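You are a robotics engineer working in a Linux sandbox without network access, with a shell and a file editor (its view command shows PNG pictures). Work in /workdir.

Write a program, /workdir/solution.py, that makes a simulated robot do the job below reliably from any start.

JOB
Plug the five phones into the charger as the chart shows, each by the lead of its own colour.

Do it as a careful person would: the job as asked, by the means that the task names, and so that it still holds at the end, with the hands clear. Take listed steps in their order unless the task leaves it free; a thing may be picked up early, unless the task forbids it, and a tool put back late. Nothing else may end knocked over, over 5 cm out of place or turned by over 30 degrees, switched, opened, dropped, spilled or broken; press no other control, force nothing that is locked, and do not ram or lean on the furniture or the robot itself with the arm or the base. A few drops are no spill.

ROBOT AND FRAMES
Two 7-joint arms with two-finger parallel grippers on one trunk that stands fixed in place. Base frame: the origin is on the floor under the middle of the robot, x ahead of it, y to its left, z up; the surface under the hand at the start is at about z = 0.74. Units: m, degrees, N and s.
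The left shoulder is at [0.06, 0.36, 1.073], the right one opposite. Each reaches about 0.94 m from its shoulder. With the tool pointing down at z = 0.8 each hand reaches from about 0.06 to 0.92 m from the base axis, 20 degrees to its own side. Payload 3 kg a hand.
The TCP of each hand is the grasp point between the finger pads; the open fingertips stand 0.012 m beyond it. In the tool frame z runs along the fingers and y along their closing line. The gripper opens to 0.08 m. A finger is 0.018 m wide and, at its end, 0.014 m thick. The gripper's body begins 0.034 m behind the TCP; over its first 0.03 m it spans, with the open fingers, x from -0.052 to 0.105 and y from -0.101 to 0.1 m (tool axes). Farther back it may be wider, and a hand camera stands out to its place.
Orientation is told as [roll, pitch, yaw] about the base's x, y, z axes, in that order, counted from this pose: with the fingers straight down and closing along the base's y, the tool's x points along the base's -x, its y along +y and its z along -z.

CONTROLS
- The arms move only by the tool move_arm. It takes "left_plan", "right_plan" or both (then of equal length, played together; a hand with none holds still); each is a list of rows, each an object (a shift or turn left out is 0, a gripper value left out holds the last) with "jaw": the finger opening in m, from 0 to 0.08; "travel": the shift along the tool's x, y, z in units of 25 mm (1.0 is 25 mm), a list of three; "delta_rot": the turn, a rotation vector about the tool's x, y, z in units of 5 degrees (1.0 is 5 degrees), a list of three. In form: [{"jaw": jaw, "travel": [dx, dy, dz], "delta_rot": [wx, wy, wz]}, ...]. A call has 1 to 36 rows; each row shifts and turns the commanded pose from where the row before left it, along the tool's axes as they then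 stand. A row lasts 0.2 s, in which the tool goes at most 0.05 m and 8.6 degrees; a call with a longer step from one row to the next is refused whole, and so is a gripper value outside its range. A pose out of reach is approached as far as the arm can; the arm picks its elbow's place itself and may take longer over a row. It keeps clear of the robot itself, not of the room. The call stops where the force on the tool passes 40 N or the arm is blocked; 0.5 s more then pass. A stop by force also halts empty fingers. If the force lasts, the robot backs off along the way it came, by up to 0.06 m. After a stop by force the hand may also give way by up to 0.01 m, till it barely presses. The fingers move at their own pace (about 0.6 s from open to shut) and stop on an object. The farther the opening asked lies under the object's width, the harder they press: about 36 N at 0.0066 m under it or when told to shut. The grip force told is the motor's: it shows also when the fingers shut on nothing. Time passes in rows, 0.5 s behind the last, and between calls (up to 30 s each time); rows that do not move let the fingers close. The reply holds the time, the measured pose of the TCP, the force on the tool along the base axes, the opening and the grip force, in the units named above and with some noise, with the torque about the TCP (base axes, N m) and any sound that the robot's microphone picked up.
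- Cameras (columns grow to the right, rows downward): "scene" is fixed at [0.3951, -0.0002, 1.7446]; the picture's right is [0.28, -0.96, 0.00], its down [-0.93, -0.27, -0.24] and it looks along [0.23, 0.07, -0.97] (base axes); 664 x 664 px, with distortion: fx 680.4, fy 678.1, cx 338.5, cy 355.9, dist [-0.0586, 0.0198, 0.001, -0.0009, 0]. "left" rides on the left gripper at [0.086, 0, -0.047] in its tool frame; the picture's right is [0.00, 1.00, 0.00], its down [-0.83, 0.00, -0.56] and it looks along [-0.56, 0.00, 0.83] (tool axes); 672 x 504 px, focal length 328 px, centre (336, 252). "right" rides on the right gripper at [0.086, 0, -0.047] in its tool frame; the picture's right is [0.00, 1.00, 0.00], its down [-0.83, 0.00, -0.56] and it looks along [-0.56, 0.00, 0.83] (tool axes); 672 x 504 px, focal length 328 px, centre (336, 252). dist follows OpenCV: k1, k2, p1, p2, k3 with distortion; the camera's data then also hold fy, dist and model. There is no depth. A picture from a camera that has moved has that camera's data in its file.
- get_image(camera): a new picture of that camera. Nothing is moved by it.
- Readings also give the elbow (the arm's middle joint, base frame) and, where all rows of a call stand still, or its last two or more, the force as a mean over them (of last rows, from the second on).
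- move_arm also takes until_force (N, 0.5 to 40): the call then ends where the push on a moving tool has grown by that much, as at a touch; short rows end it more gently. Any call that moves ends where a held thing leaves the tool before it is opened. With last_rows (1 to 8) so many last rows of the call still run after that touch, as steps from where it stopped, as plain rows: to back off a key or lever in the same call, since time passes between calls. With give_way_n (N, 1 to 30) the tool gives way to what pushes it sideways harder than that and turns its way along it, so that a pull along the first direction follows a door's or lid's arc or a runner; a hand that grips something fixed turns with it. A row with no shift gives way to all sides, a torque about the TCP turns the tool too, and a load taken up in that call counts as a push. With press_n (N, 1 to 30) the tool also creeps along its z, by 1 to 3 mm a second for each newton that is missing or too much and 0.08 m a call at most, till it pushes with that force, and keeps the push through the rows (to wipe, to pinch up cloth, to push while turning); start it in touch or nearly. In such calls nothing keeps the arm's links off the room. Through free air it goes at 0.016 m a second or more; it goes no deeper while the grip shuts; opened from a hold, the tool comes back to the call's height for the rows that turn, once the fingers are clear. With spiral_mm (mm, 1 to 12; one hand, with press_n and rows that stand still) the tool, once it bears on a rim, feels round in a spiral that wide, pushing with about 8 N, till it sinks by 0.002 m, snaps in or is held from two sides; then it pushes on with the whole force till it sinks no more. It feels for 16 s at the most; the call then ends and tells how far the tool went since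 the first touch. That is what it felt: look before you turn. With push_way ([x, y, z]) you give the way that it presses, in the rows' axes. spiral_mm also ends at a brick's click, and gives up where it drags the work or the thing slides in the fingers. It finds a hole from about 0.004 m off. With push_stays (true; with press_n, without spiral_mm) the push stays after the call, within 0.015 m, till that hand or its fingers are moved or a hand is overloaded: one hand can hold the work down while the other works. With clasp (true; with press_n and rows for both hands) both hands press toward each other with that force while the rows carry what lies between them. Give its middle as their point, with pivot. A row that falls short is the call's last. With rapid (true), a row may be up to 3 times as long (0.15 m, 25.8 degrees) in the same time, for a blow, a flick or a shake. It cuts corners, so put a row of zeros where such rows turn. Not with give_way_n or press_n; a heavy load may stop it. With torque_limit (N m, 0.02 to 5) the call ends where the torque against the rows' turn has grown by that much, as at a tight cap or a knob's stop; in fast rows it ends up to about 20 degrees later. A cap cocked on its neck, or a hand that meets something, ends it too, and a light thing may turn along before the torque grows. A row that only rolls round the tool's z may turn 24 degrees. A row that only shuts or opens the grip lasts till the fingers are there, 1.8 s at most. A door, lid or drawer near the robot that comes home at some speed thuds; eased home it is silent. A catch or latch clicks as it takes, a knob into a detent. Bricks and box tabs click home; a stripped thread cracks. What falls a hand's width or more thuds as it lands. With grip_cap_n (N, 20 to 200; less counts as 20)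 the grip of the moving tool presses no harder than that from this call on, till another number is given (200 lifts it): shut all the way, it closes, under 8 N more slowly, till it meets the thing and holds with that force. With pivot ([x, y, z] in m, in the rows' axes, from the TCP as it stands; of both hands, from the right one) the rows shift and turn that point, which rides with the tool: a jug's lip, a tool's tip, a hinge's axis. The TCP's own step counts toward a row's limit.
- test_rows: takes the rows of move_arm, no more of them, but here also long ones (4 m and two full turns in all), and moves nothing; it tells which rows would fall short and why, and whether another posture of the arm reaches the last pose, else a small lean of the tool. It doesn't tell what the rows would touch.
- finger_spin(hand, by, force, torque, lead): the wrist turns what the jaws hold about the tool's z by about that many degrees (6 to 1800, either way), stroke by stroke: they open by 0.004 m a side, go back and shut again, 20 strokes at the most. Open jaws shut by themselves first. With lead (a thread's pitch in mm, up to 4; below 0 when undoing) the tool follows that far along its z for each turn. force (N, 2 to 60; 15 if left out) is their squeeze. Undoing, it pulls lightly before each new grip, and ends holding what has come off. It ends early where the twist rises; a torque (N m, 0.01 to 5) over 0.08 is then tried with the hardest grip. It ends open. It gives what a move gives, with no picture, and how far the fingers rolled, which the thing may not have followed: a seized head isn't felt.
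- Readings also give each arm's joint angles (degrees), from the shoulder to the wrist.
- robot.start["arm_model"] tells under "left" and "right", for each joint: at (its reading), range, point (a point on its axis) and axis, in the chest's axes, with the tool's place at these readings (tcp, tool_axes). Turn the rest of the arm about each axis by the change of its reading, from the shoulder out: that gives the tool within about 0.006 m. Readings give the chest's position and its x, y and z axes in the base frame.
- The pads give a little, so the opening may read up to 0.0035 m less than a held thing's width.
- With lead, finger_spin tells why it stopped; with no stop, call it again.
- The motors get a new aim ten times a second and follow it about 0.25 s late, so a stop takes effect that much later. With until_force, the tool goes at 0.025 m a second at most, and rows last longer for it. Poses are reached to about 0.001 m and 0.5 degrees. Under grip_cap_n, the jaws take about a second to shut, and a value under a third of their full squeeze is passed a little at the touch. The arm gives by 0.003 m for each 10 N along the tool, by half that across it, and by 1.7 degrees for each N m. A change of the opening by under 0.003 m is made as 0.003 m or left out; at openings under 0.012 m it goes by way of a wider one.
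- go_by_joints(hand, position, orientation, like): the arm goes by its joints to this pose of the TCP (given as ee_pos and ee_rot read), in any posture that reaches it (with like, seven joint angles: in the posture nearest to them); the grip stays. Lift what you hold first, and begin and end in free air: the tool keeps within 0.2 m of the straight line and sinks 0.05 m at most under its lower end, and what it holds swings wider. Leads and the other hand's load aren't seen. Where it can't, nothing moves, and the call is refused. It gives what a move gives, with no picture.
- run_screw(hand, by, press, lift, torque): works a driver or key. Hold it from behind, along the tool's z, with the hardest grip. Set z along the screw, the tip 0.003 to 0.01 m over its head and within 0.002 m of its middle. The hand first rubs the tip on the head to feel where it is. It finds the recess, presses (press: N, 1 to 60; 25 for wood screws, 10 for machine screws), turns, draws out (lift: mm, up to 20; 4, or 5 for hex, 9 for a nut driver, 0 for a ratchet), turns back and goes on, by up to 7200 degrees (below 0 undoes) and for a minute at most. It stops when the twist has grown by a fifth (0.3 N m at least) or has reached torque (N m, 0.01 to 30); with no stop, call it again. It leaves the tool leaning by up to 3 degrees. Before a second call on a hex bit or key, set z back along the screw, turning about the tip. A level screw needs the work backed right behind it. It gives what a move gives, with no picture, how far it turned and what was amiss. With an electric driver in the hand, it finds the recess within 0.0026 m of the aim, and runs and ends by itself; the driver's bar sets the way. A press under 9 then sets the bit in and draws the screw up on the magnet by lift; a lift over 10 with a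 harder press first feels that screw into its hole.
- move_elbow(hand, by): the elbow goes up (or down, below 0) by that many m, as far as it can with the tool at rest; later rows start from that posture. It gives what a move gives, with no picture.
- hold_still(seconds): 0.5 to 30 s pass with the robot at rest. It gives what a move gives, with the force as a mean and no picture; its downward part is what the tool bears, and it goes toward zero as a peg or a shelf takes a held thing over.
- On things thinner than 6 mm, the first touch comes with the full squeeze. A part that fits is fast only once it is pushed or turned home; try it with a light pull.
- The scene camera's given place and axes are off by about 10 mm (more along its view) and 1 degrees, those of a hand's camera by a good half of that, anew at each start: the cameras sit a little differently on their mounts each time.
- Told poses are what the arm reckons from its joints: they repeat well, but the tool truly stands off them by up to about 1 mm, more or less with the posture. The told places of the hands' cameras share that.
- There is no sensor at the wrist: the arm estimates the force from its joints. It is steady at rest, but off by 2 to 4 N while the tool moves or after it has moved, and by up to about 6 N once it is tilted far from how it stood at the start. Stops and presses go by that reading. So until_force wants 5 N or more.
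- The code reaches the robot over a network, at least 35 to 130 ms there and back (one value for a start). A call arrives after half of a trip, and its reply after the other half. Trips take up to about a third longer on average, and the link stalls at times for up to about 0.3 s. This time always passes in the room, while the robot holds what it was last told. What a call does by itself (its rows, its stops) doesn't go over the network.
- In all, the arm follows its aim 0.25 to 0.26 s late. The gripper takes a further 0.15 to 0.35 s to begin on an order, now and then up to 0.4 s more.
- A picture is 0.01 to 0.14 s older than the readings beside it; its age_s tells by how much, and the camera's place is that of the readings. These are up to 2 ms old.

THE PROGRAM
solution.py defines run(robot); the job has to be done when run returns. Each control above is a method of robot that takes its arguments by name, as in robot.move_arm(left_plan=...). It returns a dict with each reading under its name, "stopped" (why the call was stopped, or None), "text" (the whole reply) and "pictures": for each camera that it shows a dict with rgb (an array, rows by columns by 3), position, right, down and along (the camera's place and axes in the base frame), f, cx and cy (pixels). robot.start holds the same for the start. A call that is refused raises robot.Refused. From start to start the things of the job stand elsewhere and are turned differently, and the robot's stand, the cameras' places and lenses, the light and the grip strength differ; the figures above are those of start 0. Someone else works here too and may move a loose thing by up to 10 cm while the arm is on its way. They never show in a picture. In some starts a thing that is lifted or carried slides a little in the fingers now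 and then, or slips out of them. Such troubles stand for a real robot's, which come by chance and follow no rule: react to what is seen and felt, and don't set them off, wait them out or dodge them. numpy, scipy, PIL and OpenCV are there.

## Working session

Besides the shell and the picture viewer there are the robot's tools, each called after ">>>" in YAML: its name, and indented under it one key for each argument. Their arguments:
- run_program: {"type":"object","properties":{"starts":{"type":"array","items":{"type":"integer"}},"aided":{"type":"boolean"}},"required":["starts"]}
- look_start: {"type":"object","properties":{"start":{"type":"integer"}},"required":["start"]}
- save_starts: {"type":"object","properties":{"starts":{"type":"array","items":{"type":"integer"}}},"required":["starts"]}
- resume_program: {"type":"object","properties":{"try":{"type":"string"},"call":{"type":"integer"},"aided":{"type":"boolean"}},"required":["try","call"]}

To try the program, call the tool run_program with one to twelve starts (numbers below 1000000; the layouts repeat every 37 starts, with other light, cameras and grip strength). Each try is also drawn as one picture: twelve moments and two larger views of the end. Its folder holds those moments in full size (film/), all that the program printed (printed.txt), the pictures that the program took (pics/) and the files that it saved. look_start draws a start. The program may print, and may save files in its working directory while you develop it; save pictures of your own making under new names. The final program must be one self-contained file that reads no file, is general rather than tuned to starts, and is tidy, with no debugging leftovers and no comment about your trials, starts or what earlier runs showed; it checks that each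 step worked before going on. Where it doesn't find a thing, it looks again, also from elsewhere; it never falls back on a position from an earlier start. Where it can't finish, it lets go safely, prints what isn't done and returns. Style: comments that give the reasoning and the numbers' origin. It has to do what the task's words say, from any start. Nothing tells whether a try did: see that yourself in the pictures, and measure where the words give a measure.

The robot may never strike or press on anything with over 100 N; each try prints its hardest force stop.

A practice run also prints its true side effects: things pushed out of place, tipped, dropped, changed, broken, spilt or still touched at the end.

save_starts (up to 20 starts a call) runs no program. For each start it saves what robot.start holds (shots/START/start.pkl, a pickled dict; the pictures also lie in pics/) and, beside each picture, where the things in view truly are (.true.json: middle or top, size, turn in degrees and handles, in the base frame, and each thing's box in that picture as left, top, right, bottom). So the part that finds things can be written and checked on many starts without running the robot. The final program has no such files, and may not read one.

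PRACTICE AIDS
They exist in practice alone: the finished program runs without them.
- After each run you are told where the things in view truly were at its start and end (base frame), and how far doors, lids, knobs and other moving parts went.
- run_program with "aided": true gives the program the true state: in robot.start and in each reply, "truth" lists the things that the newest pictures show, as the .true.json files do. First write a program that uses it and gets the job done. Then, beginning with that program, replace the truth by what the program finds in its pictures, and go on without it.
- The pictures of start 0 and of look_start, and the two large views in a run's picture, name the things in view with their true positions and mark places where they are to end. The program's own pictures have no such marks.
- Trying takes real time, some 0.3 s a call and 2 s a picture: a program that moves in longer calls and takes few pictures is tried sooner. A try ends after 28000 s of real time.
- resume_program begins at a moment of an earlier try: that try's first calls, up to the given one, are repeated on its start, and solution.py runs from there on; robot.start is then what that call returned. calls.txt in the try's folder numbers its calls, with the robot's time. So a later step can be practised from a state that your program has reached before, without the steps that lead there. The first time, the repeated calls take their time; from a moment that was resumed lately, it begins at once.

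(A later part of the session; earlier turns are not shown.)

>>> run_program:
  starts: [2,5,7,8,10,13,14,15]
  aided: true

```text
start 2: the program ran to its end; ended at 491 s after 277 calls; force stops 0; side effects: none; picture: runs/019_start2/film.png
truly, at the start (base frame, m): red charging lead middle [0.544, 0.215, 0.742]; red small plug middle [0.679, 0.215, 0.744], turned -103.0 degrees; red large plug middle [0.665, 0.153, 0.744], turned -103.0 degrees; yellow charging lead middle [0.494, 0.013, 0.742]; yellow small plug middle [0.629, 0.004, 0.744], turned -107.0 degrees; yellow large plug middle [0.61, -0.057, 0.744], turned -107.0 degrees; green charging lead middle [0.578, 0.038, 0.742]; green small plug middle [0.704, -0.017, 0.744], turned -127.0 degrees; green large plug middle [0.661, -0.065, 0.744], turned -119.0 degrees; blue charging lead middle [0.614, -0.116, 0.742]; blue small plug middle [0.717, -0.201, 0.744], turned -119.0 degrees; blue large plug middle [0.748, -0.145, 0.744], turned -119.0 degrees; white charging lead middle [0.59, -0.338, 0.742]; white small plug middle [0.719, -0.38, 0.744], turned -94.0 degrees; white large plug middle [0.725, -0.316, 0.744], turned -94.0 degrees; phone body middle [0.577, -0.618, 0.748], turned -90.0 degrees
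truly, at the end (base frame, m): red charging lead middle [0.66, 0.082, 0.758]; red small plug middle [0.776, 0.207, 0.774], turned -90.0 degrees; red large plug middle [0.776, -0.045, 0.774], turned -92.0 degrees; yellow charging lead middle [0.657, 0.006, 0.758]; yellow small plug middle [0.776, 0.123, 0.774], turned -90.0 degrees; yellow large plug middle [0.776, -0.106, 0.774], turned -88.0 degrees; green charging lead middle [0.649, -0.007, 0.755]; green small plug middle [0.776, 0.039, 0.774], turned -90.0 degrees; green large plug middle [0.776, -0.076, 0.774], turned -89.0 degrees; blue charging lead middle [0.647, -0.219, 0.755]; blue small plug middle [0.776, -0.251, 0.774], turned -90.0 degrees; blue large plug middle [0.776, -0.166, 0.774], turned -87.0 degrees; white charging lead middle [0.651, -0.238, 0.757]; white small plug middle [0.776, -0.334, 0.773], turned -92.0 degrees; white large plug middle [0.775, -0.137, 0.774], turned -84.0 degrees; brown box right front ear middle [0.563, 0.532, 0.741], turned to -0.0 degrees (shut 90.0, open 0.0)
truly, parts that move: brown box right front ear turns from 90 (shut) to 0 (open) degrees: -0 at the start, -0 to -0 on the way, -0 at the end; brown box right side turns from 90 (shut) to 0 (open) degrees: 0 at the start, 0 to 0 on the way, 0 at the end
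All five phones are plugged in as the chart shows.
moves 11 {1: 2}

start 5: the program ran to its end; ended at 550 s after 315 calls; force stops 0; side effects: none; picture: runs/019_start5/film.png
truly, at the start (base frame, m): red charging lead middle [0.486, 0.059, 0.741]; red small plug middle [0.608, 0.117, 0.744], turned -78.0 degrees; red large plug middle [0.622, 0.055, 0.744], turned -78.0 degrees; yellow charging lead middle [0.625, 0.019, 0.743]; yellow small plug middle [0.739, 0.087, 0.744], turned -71.0 degrees; yellow large plug middle [0.76, 0.027, 0.744], turned -71.0 degrees; green charging lead middle [0.604, -0.107, 0.743]; green small plug middle [0.715, -0.028, 0.744], turned -68.0 degrees; green large plug middle [0.737, -0.089, 0.744], turned -68.0 degrees; blue charging lead middle [0.615, -0.186, 0.743]; blue small plug middle [0.751, -0.205, 0.744], turned -85.0 degrees; blue large plug middle [0.741, -0.143, 0.744], turned -81.0 degrees; white charging lead middle [0.496, -0.224, 0.742]; white small plug middle [0.628, -0.249, 0.744], turned -87.0 degrees; white large plug middle [0.628, -0.185, 0.745], turned -86.0 degrees; phone body middle [0.577, -0.618, 0.748], turned -90.0 degrees
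truly, at the end (base frame, m): red charging lead middle [0.66, 0.081, 0.757]; red small plug middle [0.776, 0.207, 0.774], turned -90.0 degrees; red large plug middle [0.776, -0.046, 0.774], turned -91.0 degrees; yellow charging lead middle [0.656, 0.01, 0.755]; yellow small plug middle [0.776, 0.123, 0.774], turned -90.0 degrees; yellow large plug middle [0.776, -0.106, 0.773], turned -92.0 degrees; green charging lead middle [0.665, -0.068, 0.756]; green small plug middle [0.776, 0.039, 0.774], turned -90.0 degrees; green large plug middle [0.776, -0.077, 0.774], turned -87.0 degrees; blue charging lead middle [0.648, -0.195, 0.755]; blue small plug middle [0.776, -0.251, 0.774], turned -91.0 degrees; blue large plug middle [0.776, -0.166, 0.774], turned -89.0 degrees; white charging lead middle [0.653, -0.234, 0.756]; white small plug middle [0.776, -0.335, 0.774], turned -90.0 degrees; white large plug middle [0.776, -0.135, 0.774], turned -92.0 degrees; phone body middle [0.577, -0.618, 0.748], turned -90.0 degrees
truly, parts that move: brown box right side turns from 90 (shut) to 0 (open) degrees: 0 at the start, 0 to 0 on the way, 0 at the end
All five phones are plugged in as the chart shows.
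moves 13 {0: 2, 4: 3}

start 7: the program ran to its end; ended at 542 s after 306 calls; force stops 0; side effects: none; picture: runs/019_start7/film.png
truly, at the start (base frame, m): red charging lead middle [0.549, 0.193, 0.742]; red small plug middle [0.683, 0.174, 0.744], turned -112.0 degrees; red large plug middle [0.66, 0.115, 0.744], turned -112.0 degrees; yellow charging lead middle [0.484, 0.044, 0.742]; yellow small plug middle [0.62, 0.041, 0.744], turned -105.0 degrees; yellow large plug middle [0.604, -0.021, 0.744], turned -105.0 degrees; green charging lead middle [0.533, -0.203, 0.743]; green small plug middle [0.629, -0.102, 0.744], turned -58.0 degrees; green large plug middle [0.656, -0.159, 0.744], turned -58.0 degrees; blue charging lead middle [0.545, -0.28, 0.743]; blue small plug middle [0.678, -0.27, 0.744], turned -77.0 degrees; blue large plug middle [0.662, -0.208, 0.744], turned -70.0 degrees; white charging lead middle [0.542, -0.41, 0.742]; white small plug middle [0.673, -0.373, 0.744], turned -61.0 degrees; white large plug middle [0.642, -0.317, 0.744], turned -61.0 degrees; boxed battery middle [0.649, 0.36, 0.748], turned -90.0 degrees
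truly, at the end (base frame, m): red charging lead middle [0.611, 0.031, 0.757]; red small plug middle [0.726, 0.157, 0.774], turned -90.0 degrees; red large plug middle [0.726, -0.096, 0.774], turned -90.0 degrees; yellow charging lead middle [0.607, -0.041, 0.754]; yellow small plug middle [0.726, 0.073, 0.774], turned -90.0 degrees; yellow large plug middle [0.726, -0.156, 0.774], turned -88.0 degrees; green charging lead middle [0.611, -0.114, 0.76]; green small plug middle [0.726, -0.011, 0.774], turned -90.0 degrees; green large plug middle [0.726, -0.127, 0.774], turned -88.0 degrees; blue charging lead middle [0.599, -0.239, 0.756]; blue small plug middle [0.726, -0.301, 0.774], turned -90.0 degrees; blue large plug middle [0.726, -0.216, 0.774], turned -89.0 degrees; white charging lead middle [0.602, -0.285, 0.758]; white small plug middle [0.726, -0.385, 0.774], turned -90.0 degrees; white large plug middle [0.726, -0.187, 0.774], turned -88.0 degrees; brown box right front ear middle [0.513, 0.482, 0.741], turned to -0.0 degrees (shut 90.0, open 0.0)
truly, parts that move: brown box right side turns from 90 (shut) to 0 (open) degrees: 0 at the start, 0 to 0 on the way, 0 at the end; brown box inner wall turns from 90 (shut) to 0 (open) degrees: -0 at the start, -0 to -0 on the way, -0 at the end; brown box right front ear turns from 90 (shut) to 0 (open) degrees: -0 at the start, -0 to -0 on the way, -0 at the end
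All five phones are plugged in as the chart shows.
moves 11 {7: 2}

start 8: the program ran to its end; ended at 523 s after 299 calls; force stops 0; side effects: none; picture: runs/019_start8/film.png
truly, at the start (base frame, m): red charging lead middle [0.526, 0.362, 0.742]; red small plug middle [0.659, 0.388, 0.744], turned -92.0 degrees; red large plug middle [0.656, 0.324, 0.744], turned -92.0 degrees; yellow charging lead middle [0.518, 0.197, 0.742]; yellow small plug middle [0.645, 0.243, 0.744], turned -84.0 degrees; yellow large plug middle [0.653, 0.18, 0.744], turned -84.0 degrees; green charging lead middle [0.626, 0.062, 0.743]; green small plug middle [0.73, 0.148, 0.744], turned -64.0 degrees; green large plug middle [0.758, 0.091, 0.744], turned -64.0 degrees; blue charging lead middle [0.63, -0.027, 0.743]; blue small plug middle [0.755, -0.081, 0.744], turned -100.0 degrees; blue large plug middle [0.765, -0.017, 0.744], turned -98.0 degrees; white charging lead middle [0.512, -0.09, 0.743]; white small plug middle [0.647, -0.105, 0.744], turned -83.0 degrees; white large plug middle [0.638, -0.04, 0.745], turned -82.0 degrees
truly, at the end (base frame, m): red charging lead middle [0.66, 0.231, 0.757]; red small plug middle [0.776, 0.357, 0.774], turned -90.0 degrees; red large plug middle [0.776, 0.105, 0.774], turned -92.0 degrees; yellow charging lead middle [0.656, 0.157, 0.755]; yellow small plug middle [0.776, 0.273, 0.774], turned -90.0 degrees; yellow large plug middle [0.775, 0.044, 0.773], turned -91.0 degrees; green charging lead middle [0.66, 0.091, 0.755]; green small plug middle [0.776, 0.189, 0.774], turned -90.0 degrees; green large plug middle [0.776, 0.074, 0.774], turned -89.0 degrees; blue charging lead middle [0.651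, -0.036, 0.755]; blue small plug middle [0.776, -0.101, 0.774], turned -90.0 degrees; blue large plug middle [0.776, -0.016, 0.774], turned -89.0 degrees; white charging lead middle [0.653, -0.087, 0.756]; white small plug middle [0.776, -0.185, 0.774], turned -90.0 degrees; white large plug middle [0.776, 0.014, 0.774], turned -91.0 degrees; phone body middle [0.577, -0.468, 0.748], turned -90.0 degrees
All five phones are plugged in as the chart shows.
moves 11 {4: 2}

start 10: the program ran to its end; ended at 564 s after 312 calls; force stops 0; side effects: none; picture: runs/019_start10/film.png
truly, at the start (base frame, m): red charging lead middle [0.526, 0.146, 0.742]; red small plug middle [0.649, 0.204, 0.744], turned -78.0 degrees; red large plug middle [0.662, 0.141, 0.744], turned -78.0 degrees; yellow charging lead middle [0.446, -0.045, 0.742]; yellow small plug middle [0.581, -0.037, 0.744], turned -100.0 degrees; yellow large plug middle [0.57, -0.1, 0.744], turned -100.0 degrees; green charging lead middle [0.491, -0.146, 0.742]; green small plug middle [0.628, -0.107, 0.744], turned -83.0 degrees; green large plug middle [0.617, -0.166, 0.744], turned -88.0 degrees; blue charging lead middle [0.558, -0.193, 0.745]; blue small plug middle [0.626, -0.089, 0.75], turned -26.0 degrees; blue large plug middle [0.693, -0.186, 0.744], turned -88.0 degrees; white charging lead middle [0.585, -0.292, 0.743]; white small plug middle [0.678, -0.391, 0.744], turned -123.0 degrees; white large plug middle [0.713, -0.337, 0.744], turned -121.0 degrees
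truly, at the end (base frame, m): red charging lead middle [0.61, 0.031, 0.757]; red small plug middle [0.726, 0.157, 0.773], turned -89.0 degrees; red large plug middle [0.726, -0.095, 0.774], turned -90.0 degrees; yellow charging lead middle [0.607, -0.041, 0.756]; yellow small plug middle [0.726, 0.073, 0.774], turned -90.0 degrees; yellow large plug middle [0.726, -0.156, 0.774], turned -89.0 degrees; green charging lead middle [0.597, -0.065, 0.757]; green small plug middle [0.726, -0.011, 0.774], turned -90.0 degrees; green large plug middle [0.726, -0.127, 0.774], turned -86.0 degrees; blue charging lead middle [0.614, -0.227, 0.76]; blue small plug middle [0.725, -0.3, 0.773], turned -95.0 degrees; blue large plug middle [0.726, -0.216, 0.774], turned -90.0 degrees; white charging lead middle [0.603, -0.286, 0.759]; white small plug middle [0.726, -0.385, 0.774], turned -90.0 degrees; white large plug middle [0.726, -0.186, 0.775], turned -88.0 degrees; boxed battery middle [0.649, 0.36, 0.748], turned -90.0 degrees
truly, parts that move: brown box right side turns from 90 (shut) to 0 (open) degrees: 0 at the start, 0 to 0 on the way, 0 at the end
All five phones are plugged in as the chart shows.
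moves 11 {3: 2}

start 13: the program ran to its end; ended at 560 s after 319 calls; force stops 0; side effects: none; picture: runs/019_start13/film.png
truly, at the start (base frame, m): red charging lead middle [0.589, 0.154, 0.742]; red small plug middle [0.722, 0.18, 0.744], turned -92.0 degrees; red large plug middle [0.72, 0.116, 0.744], turned -92.0 degrees; yellow charging lead middle [0.472, -0.078, 0.742]; yellow small plug middle [0.563, 0.022, 0.744], turned -56.0 degrees; yellow large plug middle [0.6, -0.031, 0.744], turned -56.0 degrees; green charging lead middle [0.523, -0.173, 0.743]; green small plug middle [0.626, -0.086, 0.744], turned -61.0 degrees; green large plug middle [0.654, -0.143, 0.744], turned -67.0 degrees; blue charging lead middle [0.517, -0.249, 0.743]; blue small plug middle [0.645, -0.295, 0.744], turned -97.0 degrees; blue large plug middle [0.651, -0.232, 0.744], turned -94.0 degrees; white charging lead middle [0.595, -0.334, 0.742]; white small plug middle [0.693, -0.325, 0.744], turned -109.0 degrees; white large plug middle [0.714, -0.265, 0.744], turned -109.0 degrees
truly, at the end (base frame, m): red charging lead middle [0.61, 0.031, 0.756]; red small plug middle [0.726, 0.157, 0.774], turned -89.0 degrees; red large plug middle [0.726, -0.095, 0.774], turned -91.0 degrees; yellow charging lead middle [0.606, -0.04, 0.757]; yellow small plug middle [0.726, 0.073, 0.774], turned -89.0 degrees; yellow large plug middle [0.726, -0.155, 0.774], turned -92.0 degrees; green charging lead middle [0.601, -0.092, 0.755]; green small plug middle [0.726, -0.011, 0.774], turned -90.0 degrees; green large plug middle [0.726, -0.127, 0.774], turned -86.0 degrees; blue charging lead middle [0.609, -0.216, 0.755]; blue small plug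 middle [0.726, -0.301, 0.774], turned -90.0 degrees; blue large plug middle [0.726, -0.216, 0.774], turned -90.0 degrees; white charging lead middle [0.628, -0.321, 0.759]; white small plug middle [0.726, -0.385, 0.774], turned -90.0 degrees; white large plug middle [0.726, -0.186, 0.774], turned -88.0 degrees; boxed battery middle [0.649, 0.36, 0.748], turned -90.0 degrees
truly, parts that move: brown box right front ear turns from 90 (shut) to 0 (open) degrees: -0 at the start, -0 to -0 on the way, -0 at the end
All five phones are plugged in as the chart shows.
moves 13 {0: 2, 4: 2, 8: 2}

start 14: the program ran to its end; ended at 517 s after 291 calls; force stops 0; side effects: none; picture: runs/019_start14/film.png
truly, at the start (base frame, m): red charging lead middle [0.544, 0.231, 0.743]; red small plug middle [0.657, 0.304, 0.744], turned -71.0 degrees; red large plug middle [0.679, 0.248, 0.745], turned -75.0 degrees; yellow charging lead middle [0.594, 0.201, 0.744]; yellow small plug middle [0.717, 0.145, 0.744], turned -128.0 degrees; yellow large plug middle [0.678, 0.094, 0.744], turned -128.0 degrees; green charging lead middle [0.543, 0.014, 0.742]; green small plug middle [0.675, -0.011, 0.744], turned -114.0 degrees; green large plug middle [0.649, -0.07, 0.744], turned -114.0 degrees; blue charging lead middle [0.592, -0.184, 0.742]; blue small plug middle [0.717, -0.246, 0.744], turned -90.0 degrees; blue large plug middle [0.717, -0.182, 0.744], turned -90.0 degrees; white charging lead middle [0.515, -0.312, 0.742]; white small plug middle [0.65, -0.297, 0.744], turned -70.0 degrees; white large plug middle [0.628, -0.237, 0.744], turned -70.0 degrees; boxed battery middle [0.649, 0.46, 0.748], turned -90.0 degrees
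truly, at the end (base frame, m): red charging lead middle [0.611, 0.132, 0.756]; red small plug middle [0.726, 0.257, 0.773], turned -89.0 degrees; red large plug middle [0.726, 0.005, 0.774], turned -91.0 degrees; yellow charging lead middle [0.607, 0.059, 0.758]; yellow small plug middle [0.726, 0.173, 0.774], turned -90.0 degrees; yellow large plug middle [0.726, -0.055, 0.774], turned -92.0 degrees; green charging lead middle [0.598, 0.038, 0.754]; green small plug middle [0.726, 0.089, 0.774], turned -90.0 degrees; green large plug middle [0.726, -0.026, 0.774], turned -89.0 degrees; blue charging lead middle [0.6, -0.135, 0.756]; blue small plug middle [0.726, -0.201, 0.774], turned -90.0 degrees; blue large plug middle [0.726, -0.116, 0.774], turned -89.0 degrees; white charging lead middle [0.603, -0.184, 0.758]; white small plug middle [0.726, -0.285, 0.774], turned -90.0 degrees; white large plug middle [0.726, -0.086, 0.775], turned -90.0 degrees; phone body middle [0.527, -0.568, 0.748], turned -90.0 degrees
truly, parts that move: brown box right front ear turns from 90 (shut) to 0 (open) degrees: -0 at the start, -0 to -0 on the way, -0 at the end
All five phones are plugged in as the chart shows.
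moves 11 {6: 2}

start 15: the program ran to its end; ended at 487 s after 267 calls; force stops 0; side effects: none; picture: runs/019_start15/film.png
truly, at the start (base frame, m): red charging lead middle [0.594, 0.111, 0.744]; red small plug middle [0.692, 0.203, 0.744], turned -63.0 degrees; red large plug middle [0.726, 0.148, 0.745], turned -62.0 degrees; yellow charging lead middle [0.616, 0.086, 0.743]; yellow small plug middle [0.751, 0.109, 0.744], turned -96.0 degrees; yellow large plug middle [0.745, 0.04, 0.744], turned -92.0 degrees; green charging lead middle [0.631, -0.121, 0.742]; green small plug middle [0.75, -0.058, 0.744], turned -75.0 degrees; green large plug middle [0.766, -0.119, 0.744], turned -75.0 degrees; blue charging lead middle [0.56, -0.265, 0.742]; blue small plug middle [0.691, -0.234, 0.744], turned -63.0 degrees; blue large plug middle [0.662, -0.177, 0.744], turned -63.0 degrees; white charging lead middle [0.514, -0.416, 0.742]; white small plug middle [0.649, -0.403, 0.744], turned -71.0 degrees; white large plug middle [0.629, -0.342, 0.744], turned -71.0 degrees; phone body middle [0.577, -0.668, 0.748], turned -90.0 degrees
truly, at the end (base frame, m): red charging lead middle [0.66, 0.032, 0.757]; red small plug middle [0.776, 0.157, 0.774], turned -89.0 degrees; red large plug middle [0.776, -0.095, 0.774], turned -91.0 degrees; yellow charging lead middle [0.656, -0.041, 0.758]; yellow small plug middle [0.776, 0.073, 0.773], turned -89.0 degrees; yellow large plug middle [0.776, -0.156, 0.775], turned -91.0 degrees; green charging lead middle [0.648, -0.067, 0.753]; green small plug middle [0.776, -0.01, 0.774], turned -90.0 degrees; green large plug middle [0.776, -0.126, 0.773], turned -90.0 degrees; blue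 charging lead middle [0.648, -0.273, 0.756]; blue small plug middle [0.776, -0.301, 0.774], turned -90.0 degrees; blue large plug middle [0.776, -0.216, 0.774], turned -88.0 degrees; white charging lead middle [0.653, -0.283, 0.758]; white small plug middle [0.776, -0.385, 0.774], turned -90.0 degrees; white large plug middle [0.776, -0.186, 0.775], turned -91.0 degrees; brown box right front ear middle [0.563, 0.482, 0.741], turned to -0.0 degrees (shut 90.0, open 0.0)
truly, parts that move: brown box right front ear turns from 90 (shut) to 0 (open) degrees: -0 at the start, -0 to -0 on the way, -0 at the end
All five phones are plugged in as the chart shows.
moves 10 {}
```

```bash
cd /workdir; ls; ls runs | tail -20; wc -l dev/src/*.py solution.py
```

```text
__pycache__
dev
pics
runs
shots
solution.py
start0
v
013_start11
013_start2
013_start3
013_start4
013_start5
013_start7
013_start8
014_start7
015_start7
016_start7
017_start7
018_start7
019_start10
019_start13
019_start14
019_start15
019_start2
019_start5
019_start7
019_start8
    27 dev/src/a_head.py
   103 dev/src/b_cam.py
    62 dev/src/c_pads.py
   120 dev/src/d_rack.py
    92 dev/src/e_chart.py
   183 dev/src/f_table.py
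   109 dev/src/g_arm.py
    68 dev/src/h_setup.py
   245 dev/src/i_plan.py
   293 dev/src/j_job.py
  1320 solution.py
  2622 total
```

```bash
cd /workdir; cat dev/src/a_head.py dev/src/b_cam.py dev/src/c_pads.py dev/src/d_rack.py dev/src/e_chart.py
```

```text
"""Plug five phones into a charger as its chart shows, each by the lead of its own colour.

1. Each hand calibrates its camera on its own finger pads and on the rack's ports.
2. The chart is read by comparing its digits with those on the charger.
3. Plug by plug: survey the table, choose the plug that lies most freely, look at it
   from near, pinch it by its sides, carry it to its port and push till it snaps.
4. All ten ports are looked at again; a plug that has come out is put back.

Units are metres, degrees and newtons. Sizes of things were measured by triangulation
with the hand cameras; those of the robot are from its description.
"""
import functools
import itertools
from collections import namedtuple

import cv2
import numpy as np
from scipy import ndimage
from scipy.optimize import least_squares, linear_sum_assignment
from scipy.spatial.transform import Rotation

MM = 0.001
UP = np.array([0.0, 0.0, 1.0])
COLOURS = ("red", "yellow", "green", "blue", "white")
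SIDE = {"left": 1, "right": -1}
TABLE_Z = 0.74


# ---------------------------------------------------------------- geometry and pictures

def tool_axes(roll=0.0, pitch=0.0, yaw=0.0):
    """The tool's axes (columns) for angles as the robot tells them."""
    turn = Rotation.from_euler("xyz", [roll, pitch, yaw], degrees=True).as_matrix()
    return turn @ np.diag([-1.0, 1.0, -1.0])


def unit(v):
    return v / np.maximum(np.linalg.norm(v, axis=-1, keepdims=True), 1e-12)


def wrap(angle):
    return (angle + 180.0) % 360.0 - 180.0


def bearing(v):
    return np.degrees(np.arctan2(v[1], v[0]))


def grid(*axes):
    """All combinations of the given values, as an array of shape (n1, n2, ..., len(axes))."""
    return np.stack(np.meshgrid(*axes, indexing="ij"), axis=-1)


def lookup(image, uv, outside=0.0):
    """The image's values at the pixel places uv (any shape, last axis column and row)."""
    flat = np.asarray(uv, np.float32).reshape(-1, 2)
    count = len(flat)
    # OpenCV's maps may not be over 32767 long, so the points are folded into rows.
    flat = np.pad(flat, ((0, -count % 256), (0, 0))).reshape(-1, 256, 2)
    values = cv2.remap(image, flat, None, cv2.INTER_LINEAR,
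                       borderMode=cv2.BORDER_CONSTANT, borderValue=(outside,) * 4)
    tail = image.shape[2:]
    return values.reshape((-1,) + tail)[:count].reshape(np.shape(uv)[:-1] + tail)


def blur(image, sigma):
    return cv2.GaussianBlur(image, (0, 0), sigma)


class Frame:
    """A place with axes: x ahead, y to the left, z up when its angles are zero."""

    def __init__(self, origin, yaw=0.0, pitch=0.0, roll=0.0):
        self.origin = np.array(origin, float)
        self.yaw, self.pitch, self.roll = yaw, pitch, roll
        self.axes = Rotation.from_euler("xyz", [roll, pitch, yaw], degrees=True).as_matrix()

    def world(self, local):
        return self.origin + np.asarray(local, float) @ self.axes.T

    def local(self, world):
        return (np.asarray(world, float) - self.origin) @ self.axes


class View:
    """A hand camera's picture and place. mount is the camera's shift (m) and turn (rad)
    from its told place, in its own axes."""

    def __init__(self, picture, mount):
        self.picture = picture
        told = np.column_stack([picture["right"], picture["down"], picture["along"]])
        self.position = picture["position"] + told @ mount[:3]
        self.axes = told @ Rotation.from_rotvec(mount[3:]).as_matrix()
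        self.focal = picture["f"]
        self.centre = np.array([picture["cx"], picture["cy"]])
        self.rgb = picture["rgb"]

    def grey(self):
        return self.rgb.astype(np.float32).mean(axis=2)

    def project(self, points):
        local = (points - self.position) @ self.axes
        return self.centre + self.focal * local[..., :2] / np.maximum(local[..., 2:], MM)

    def sees(self, points, margin=4):
        uv = self.project(points)
        size = np.array(self.rgb.shape[1::-1])
        return np.all((uv >= margin) & (uv < size - margin), axis=-1)

    def on_level(self, uv, z):
        """Where the lines of sight through the pixels uv meet the level z."""
        flat = (np.asarray(uv, float) - self.centre) / self.focal
        rays = flat @ self.axes[:, :2].T + self.axes[:, 2]
        return self.position + rays * (z - self.position[2]) / np.minimum(rays[..., 2:], -1e-3)


def in_tool_frame(picture):
    """The same picture, with the camera's told place given in the tool's axes."""
    tcp, axes = picture["tcp"], picture["tool_axes"]
    turned = {key: picture[key] @ axes for key in ("right", "down", "along")}
    return dict(picture, position=(picture["position"] - tcp) @ axes, **turned)


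def summit(values):
    """The place of the highest value along the last axis, refined by a parabola."""
    k = np.clip(values.argmax(axis=-1), 1, values.shape[-1] - 2)[..., None]
    before, top, after = (np.take_along_axis(values, k + i, -1)[..., 0] for i in (-1, 0, 1))
    bend = np.maximum(2 * top - before - after, 1e-9)
    return k[..., 0] + np.clip((after - before) / (2 * bend), -1, 1)


# ---------------------------------------------------------------- finger pads

# The dark side of a pad that faces the camera, in tool axes: it lies half a finger's
# width from the TCP, is PAD_THICK across, and runs from PAD_END back to PAD_ROOT.
PAD_SIDE, PAD_THICK, PAD_END, PAD_ROOT = 10.6 * MM, 8.05 * MM, 8.75 * MM, -5 * MM


def pad_edges(gap):
    """Points on the pads' dark outline, and the way from dark to pale at each."""
    points, outward = [], []
    for side in (-1, 1):
        for z in np.linspace(PAD_ROOT, PAD_END - 1.5 * MM, 10):
            points.append([PAD_SIDE, side * (gap / 2 + PAD_THICK), z])
            outward.append([0, side, 0])
        for y in np.linspace(2 * MM, PAD_THICK - MM, 10):
            points.append([PAD_SIDE, side * (gap / 2 + y), PAD_END])
            outward.append([0, 0, 1])
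    return np.array(points), np.array(outward, float)


def find_pads(pictures):
    """Find the pads in pictures with different openings, taken against the pale table.

    Returns a first mount (its shift only) and the edges seen, or None."""
    pictures = [in_tool_frame(picture) for picture in pictures]
    # The camera may sit 10 mm beside its told place, and three times that along its view.
    shifts = grid(*[np.arange(-n, n + 1) * s * MM for n, s in ((14, 1), (14, 1), (22, 1.5))])
    shifts = shifts.reshape(-1, 3)
    score = np.zeros(len(shifts))
    for picture in pictures:
        view = View(picture, np.zeros(6))
        light = np.log(blur(view.grey(), 1.5) + 10)
        points, outward = pad_edges(picture["gap"])
        moved = points - (shifts @ view.axes.T)[:, None]
        step = (lookup(light, view.project(moved + MM * outward), np.nan)
                - lookup(light, view.project(moved - MM * outward), np.nan))
        score += np.clip(np.nan_to_num(step), -0.6, 0.6).mean(axis=1) / len(pictures)
    # A pad is under half as bright as what borders it: a true fit scores nearly 0.6.
    if score.max() < 0.4:
        return None
    mount = np.r_[shifts[score > score.max() - 0.01].mean(axis=0), np.zeros(3)]
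    edges = []
    offsets = np.arange(-8, 8.1, 0.5)
    for picture in pictures:
        view = View(picture, mount)
        points, outward = pad_edges(picture["gap"])
        uv = view.project(points)
        along = unit(view.project(points + MM * np.cross(outward, [1, 0, 0])) - uv)
        normal = along[:, ::-1] * [1, -1]
        normal *= np.sign(np.sum(normal * (view.project(points + MM * outward) - uv), 1))[:, None]
        profile = lookup(blur(view.grey(), 0.8), uv[:, None] + offsets[:, None] * normal[:, None])
        found = offsets[0] + 0.5 * summit(np.gradient(profile, axis=1))
        edges.append((picture, points, uv + found[:, None] * normal, normal))
    return mount, edges


def pad_errors(edges, mount):
    """How far (px) the edges seen lie from where this mount puts them."""
    return np.concatenate([np.sum((View(picture, mount).project(points) - uv) * normal, axis=1)
                           for picture, points, uv, normal in edges])


# ---------------------------------------------------------------- the rack

# The rack's frame: origin on the table under port 3, x into the rack, y to the left.
# Sockets 0 to 4 are the charger's ports 1 to 5, sockets 5 to 9 the phones from the left.
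PORT_Z, PHONE_TOP, CHARGER_TOP = 33.8 * MM, 41.3 * MM, 62.8 * MM
SOCKETS = np.array([[0, y * MM, PORT_Z] for y in (60, 30, 0, -30, -60, 313, 229, 145, -145, -229)])
CHARGER_HALF = 88 * MM
RACK_RIGHT, RACK_LEFT = -270 * MM, 354 * MM


def find_rack(views):
    """The rack's place within a few millimetres, from the pale labels on the five dark
    screens and the dark charger between them. None if that pattern is not in view."""
    cell = 2 * MM
    xs, ys = np.arange(0.45, 1.1, cell), np.arange(-0.75, 0.75, cell)
    x, y = np.moveaxis(grid(np.arange(0, 0.1, cell), np.arange(RACK_RIGHT, RACK_LEFT, cell)), -1, 0)
    aside = np.abs(y[..., None] - SOCKETS[5:, 1]).min(axis=-1)
    # A label is 44 by 32 mm and begins 20 mm from the phone's port.
    label = (aside < 0.020) & (abs(x - 0.036) < 0.014)
    screen = (aside < 0.026) & ((abs(x - 0.072) < 0.016) | (abs(x - 0.013) < 0.004))
    dark = screen | ((abs(y) < 0.05) & (abs(x - 0.08) < 0.015))
    pattern = (label / label.sum() - dark / dark.sum()).astype(np.float32)
    best = (0.0, None)
    for yaw in np.arange(-15, 15.1, 1.0):
        turned = Frame([0, 0, TABLE_Z + PHONE_TOP], yaw)
        points = turned.world(grid(xs, ys, [0.0])[:, :, 0])
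        total, count = 0.0, 0
        for view in views:
            light = np.log(view.grey() + 10)
            light = np.clip(light - np.median(light), -0.8, 0.2) + 0.3
            total = total + lookup(light, view.project(points))
            count = count + view.sees(points)
        mean = (total / np.maximum(count, 1)).astype(np.float32)
        _, score, _, (col, row) = cv2.minMaxLoc(cv2.matchTemplate(mean, pattern, cv2.TM_CCORR))
        if score > best[0]:
            origin = turned.world([xs[row], ys[col] - RACK_RIGHT, -PHONE_TOP])
            best = (score, Frame(origin, yaw))
    # The whole pattern scores about 0.8; shifted by one phone it scores under 0.5.
    return best[1] if best[0] > 0.5 else None


def find_socket(view, rack, socket, reach):
    """The pixel of a socket's middle, looked for within reach of its expected place."""
    cell = 0.2 * MM
    on_charger = socket < 5
    # Every socket is a dark opening with a pale rim 0.7 mm wide.
    half = np.array([2.95, 6.7] if on_charger else [2.0, 4.8]) * MM
    nz, ny = np.ceil((half + 1.8 * MM) / cell).astype(int)
    cells = np.abs(grid(np.arange(-nz, nz + 1), np.arange(-ny, ny + 1))) * cell
    outside = (cells - half).max(axis=-1)
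    rim = (outside > 0) & (outside < 0.7 * MM)
    dark = (outside < -0.2 * MM) & (outside > -1.2 * MM)
    if on_charger:
        dark |= (outside > 0.9 * MM) & (outside < 1.8 * MM)
    pattern = (rim / rim.sum() - dark / dark.sum()).astype(np.float32)
    more = int(reach / cell)
    zs, ys = (np.arange(-n - more, n + more + 1) * cell for n in (nz, ny))
    points = rack.world(SOCKETS[socket] + grid(zs, ys, [0.0])[:, :, 0, ::-1])
    uv = view.project(points)
    if not view.sees(points).all() or behind_fingers(view, points[::8, ::8]).any():
        return None
    patch = np.log(lookup(view.grey(), uv) + 20)
    score = blur(cv2.matchTemplate(patch, pattern, cv2.TM_CCORR), 1.0)
    row, col = np.unravel_index(score.argmax(), score.shape)
    if score[row, col] < 0.05 or not (0 < row < 2 * more and 0 < col < 2 * more):
        return None
    dz, dy = ((summit(line) - more) * cell for line in (score[:, col], score[row]))
    return view.project(rack.world(SOCKETS[socket] + [0, dy, dz]))


def behind_fingers(view, points):
    """Which points the fingers hide from the camera."""
    tcp, axes, gap = (view.picture[key] for key in ("tcp", "tool_axes", "gap"))
    eye, ends = (view.position - tcp) @ axes, (points - tcp) @ axes
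    hidden = np.zeros(points.shape[:-1], bool)
    for x in np.linspace(-PAD_SIDE, PAD_SIDE, 5):
        share = (x - eye[0]) / np.minimum(ends[..., 0] - eye[0], -1e-6)
        _, y, z = np.moveaxis(eye + share[..., None] * (ends - eye), -1, 0)
        # A finger is 14 mm thick at its end and thickens outward behind the pad.
        outer = gap / 2 + 15 * MM + 1.2 * np.maximum(-z - 4 * MM, 0)
        hidden |= (share < 1) & (z < PAD_END + MM) & (abs(y) > gap / 2 - 3 * MM) & (abs(y) < outer)
    return hidden


def fit_rack(pictures, edges, mount, rack):
    """Fit the camera's mount and the rack's place to the sockets and the pads together.

    Returns mount, rack and the number of sightings that agree with them."""
    def unpack(p):
        return p[:6], Frame(p[6:9], p[9])

    def errors(p, seen):
        mount, rack = unpack(p)
        views = [View(picture, mount) for picture in pictures]
        off = [views[i].project(rack.world(SOCKETS[socket])) - uv for i, socket, uv in seen]
        # The pads' 80 points tell about as much as 10 free ones; the rest are weak priors.
        return np.r_[np.ravel(off), 0.35 * pad_errors(edges, mount), mount[3:] / 0.02,
                     (rack.origin[2] - TABLE_Z) / (2 * MM)]

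    p = np.r_[mount, rack.origin, rack.yaw]
    for reach in (7 * MM, 3 * MM, 2 * MM):
        mount, rack = unpack(p)
        seen = []
        for i, picture in enumerate(pictures):
            view = View(picture, mount)
            for socket in range(len(SOCKETS)):
                sight = rack.world(SOCKETS[socket]) - view.position
                # Farther off or more aslant, a rim is thinner than a pixel.
                if np.linalg.norm(sight) < 0.27 and unit(sight) @ rack.axes[:, 0] > 0.55:
                    uv = find_socket(view, rack, socket, reach)
                    if uv is not None:
                        seen.append((i, socket, uv))
        if len(seen) < 6:
            return mount, rack, 0
        scale = np.r_[[0.01] * 9, 1.0]
        p = least_squares(errors, p, args=(seen,), loss="soft_l1", f_scale=0.7, x_scale=scale).x
    off = np.linalg.norm(errors(p, seen)[:2 * len(seen)].reshape(-1, 2), axis=1)
    return *unpack(p), int(np.sum(off < 2.0))


# ---------------------------------------------------------------- colours and the chart

# Hue, and the least saturation that counts: about half that of the lead, and for yellow
# more than beige furniture has. Both hold once the table's grey is made neutral.
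HUES = {"red": (1, 0.34), "yellow": (47, 0.48), "green": (128, 0.22), "blue": (221, 0.32)}


def balanced(view, neutral):
    """The picture, scaled so that the median colour at the points neutral is (1, 1, 1)."""
    rgb = blur(view.rgb.astype(np.float32), 0.6) + 1
    shown = neutral[view.sees(neutral)]
    samples = lookup(rgb, view.project(shown)) if len(shown) else rgb.reshape(-1, 3)
    return rgb / np.median(samples, axis=0)


def tints(rgb):
    """How surely (0 to 1) each pixel is red, yellow, green or blue, along the last axis."""
    hue, saturation, _ = cv2.split(cv2.cvtColor(rgb, cv2.COLOR_RGB2HSV))
    return np.dstack([np.clip((saturation - least) / 0.12 + 0.5, 0, 1) * (abs(wrap(hue - own)) < 26)
                      for own, least in HUES.values()])


def name_colours(shares):
    """Give five things the five colours, from each one's share of the four tints.

    White is the one with no tint. None if any of them is in doubt."""
    shares = np.column_stack([shares, 0.25 - np.max(shares, axis=1)])
    things, colours = linear_sum_assignment(-shares)
    if shares[things, colours].min() < 0.12:
        return None
    return [COLOURS[c] for c in colours]


def table_before(y):
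    return grid(np.arange(-0.25, -0.01, 0.005), y + np.arange(-0.25, 0.25, 0.005), [0.0]).reshape(-1, 3)


def read_phones(views):
    """The colours of the phones from left to right, from the rims beside their screens."""
    shares = []
    for socket in SOCKETS[5:]:
        # The rim is the outer 4 mm of a phone 66 mm wide.
        rim = grid(np.arange(10, 70, 3.0), [-32, -31, -30, 30, 31, 32], [0.0]).reshape(-1, 3) * MM
        rim += [0, socket[1], PHONE_TOP]
        view = min(views, key=lambda v: abs(v.position[1] - socket[1]) + ~v.sees(rim).all())
        tint = tints(balanced(view, table_before(view.position[1])))
        shares.append(lookup(tint, view.project(rim)).mean(axis=0))
    return name_colours(np.array(shares))


def read_chart(view):
    """The colour that the chart gives to each of the charger's ports, or None.

    The number printed over each port is cut out of the picture and looked for on the
    chart; the lead drawn to the left of where it is found tells the colour."""
    rgb = balanced(view, table_before(0.0))
    grey = rgb.mean(axis=2)
    # The chart leans back by 37 degrees behind the rack. Up to 0.1 m off this plane, it
    # only looks larger or smaller, and the sizes tried below cover that.
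    board = Frame([0.25, 0, 0.107], pitch=-53)
    cells = board.world(grid(np.arange(0.2, -0.25, -MM), np.arange(0.4, -0.4, -MM), [0.0])[:, :, 0])
    # The charger is blacked out, lest a number find itself.
    charger = view.project(grid([0, 0.09], [-CHARGER_HALF, CHARGER_HALF], [0, CHARGER_TOP]))
    rest = cv2.fillConvexPoly(grey.copy(), cv2.convexHull(np.int32(charger).reshape(-1, 2)), 0)
    chart = lookup(rest, view.project(cells))
    places, sizes = [], []
    for socket in SOCKETS[:5]:
        best = (0.0, None, None)
        # The chart's digits are 1.4 times as large as the charger's, which are 19 mm high.
        for tall, wide in itertools.product(1.4 * 1.09 ** np.arange(-4, 4), (0.87, 1.0, 1.15)):
            xs = np.arange(30, 8, -1 / tall) * MM
            ys = np.arange(11, -11, -1 / (tall * wide)) * MM + socket[1]
            digit = lookup(grey, view.project(grid(xs, ys, [CHARGER_TOP])[:, :, 0]))
            score = cv2.matchTemplate(chart, digit, cv2.TM_CCOEFF_NORMED)
            # A blank patch correlates with anything, so it has to have contrast as well.
            score *= cv2.matchTemplate(chart, digit, cv2.TM_CCOEFF) > 0.2 * digit.size * digit.var()
            _, top, _, corner = cv2.minMaxLoc(score)
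            if top > best[0]:
                best = (top, np.add(corner, np.array(digit.shape[::-1]) // 2), tall * wide / 1.4)
        if best[0] < 0.7:
            return None
        places.append(best[1])
        sizes.append(best[2])
    places, size = np.array(places), np.median(sizes)
    # The five digits stand in one column, 35 mm under each other.
    if np.ptp(places[:, 0]) > 35 or np.diff(np.sort(places[:, 1])).min() < 18:
        return None
    tint = lookup(tints(rgb), view.project(cells))
    # The drawn plug is 25 by 12 mm and begins 33 mm left of the digit.
    plug = grid(np.arange(-56, -36), np.arange(-7, 14)).reshape(-1, 2) * size
    return name_colours(np.array([lookup(tint, place + plug).mean(axis=0) for place in places]))
```

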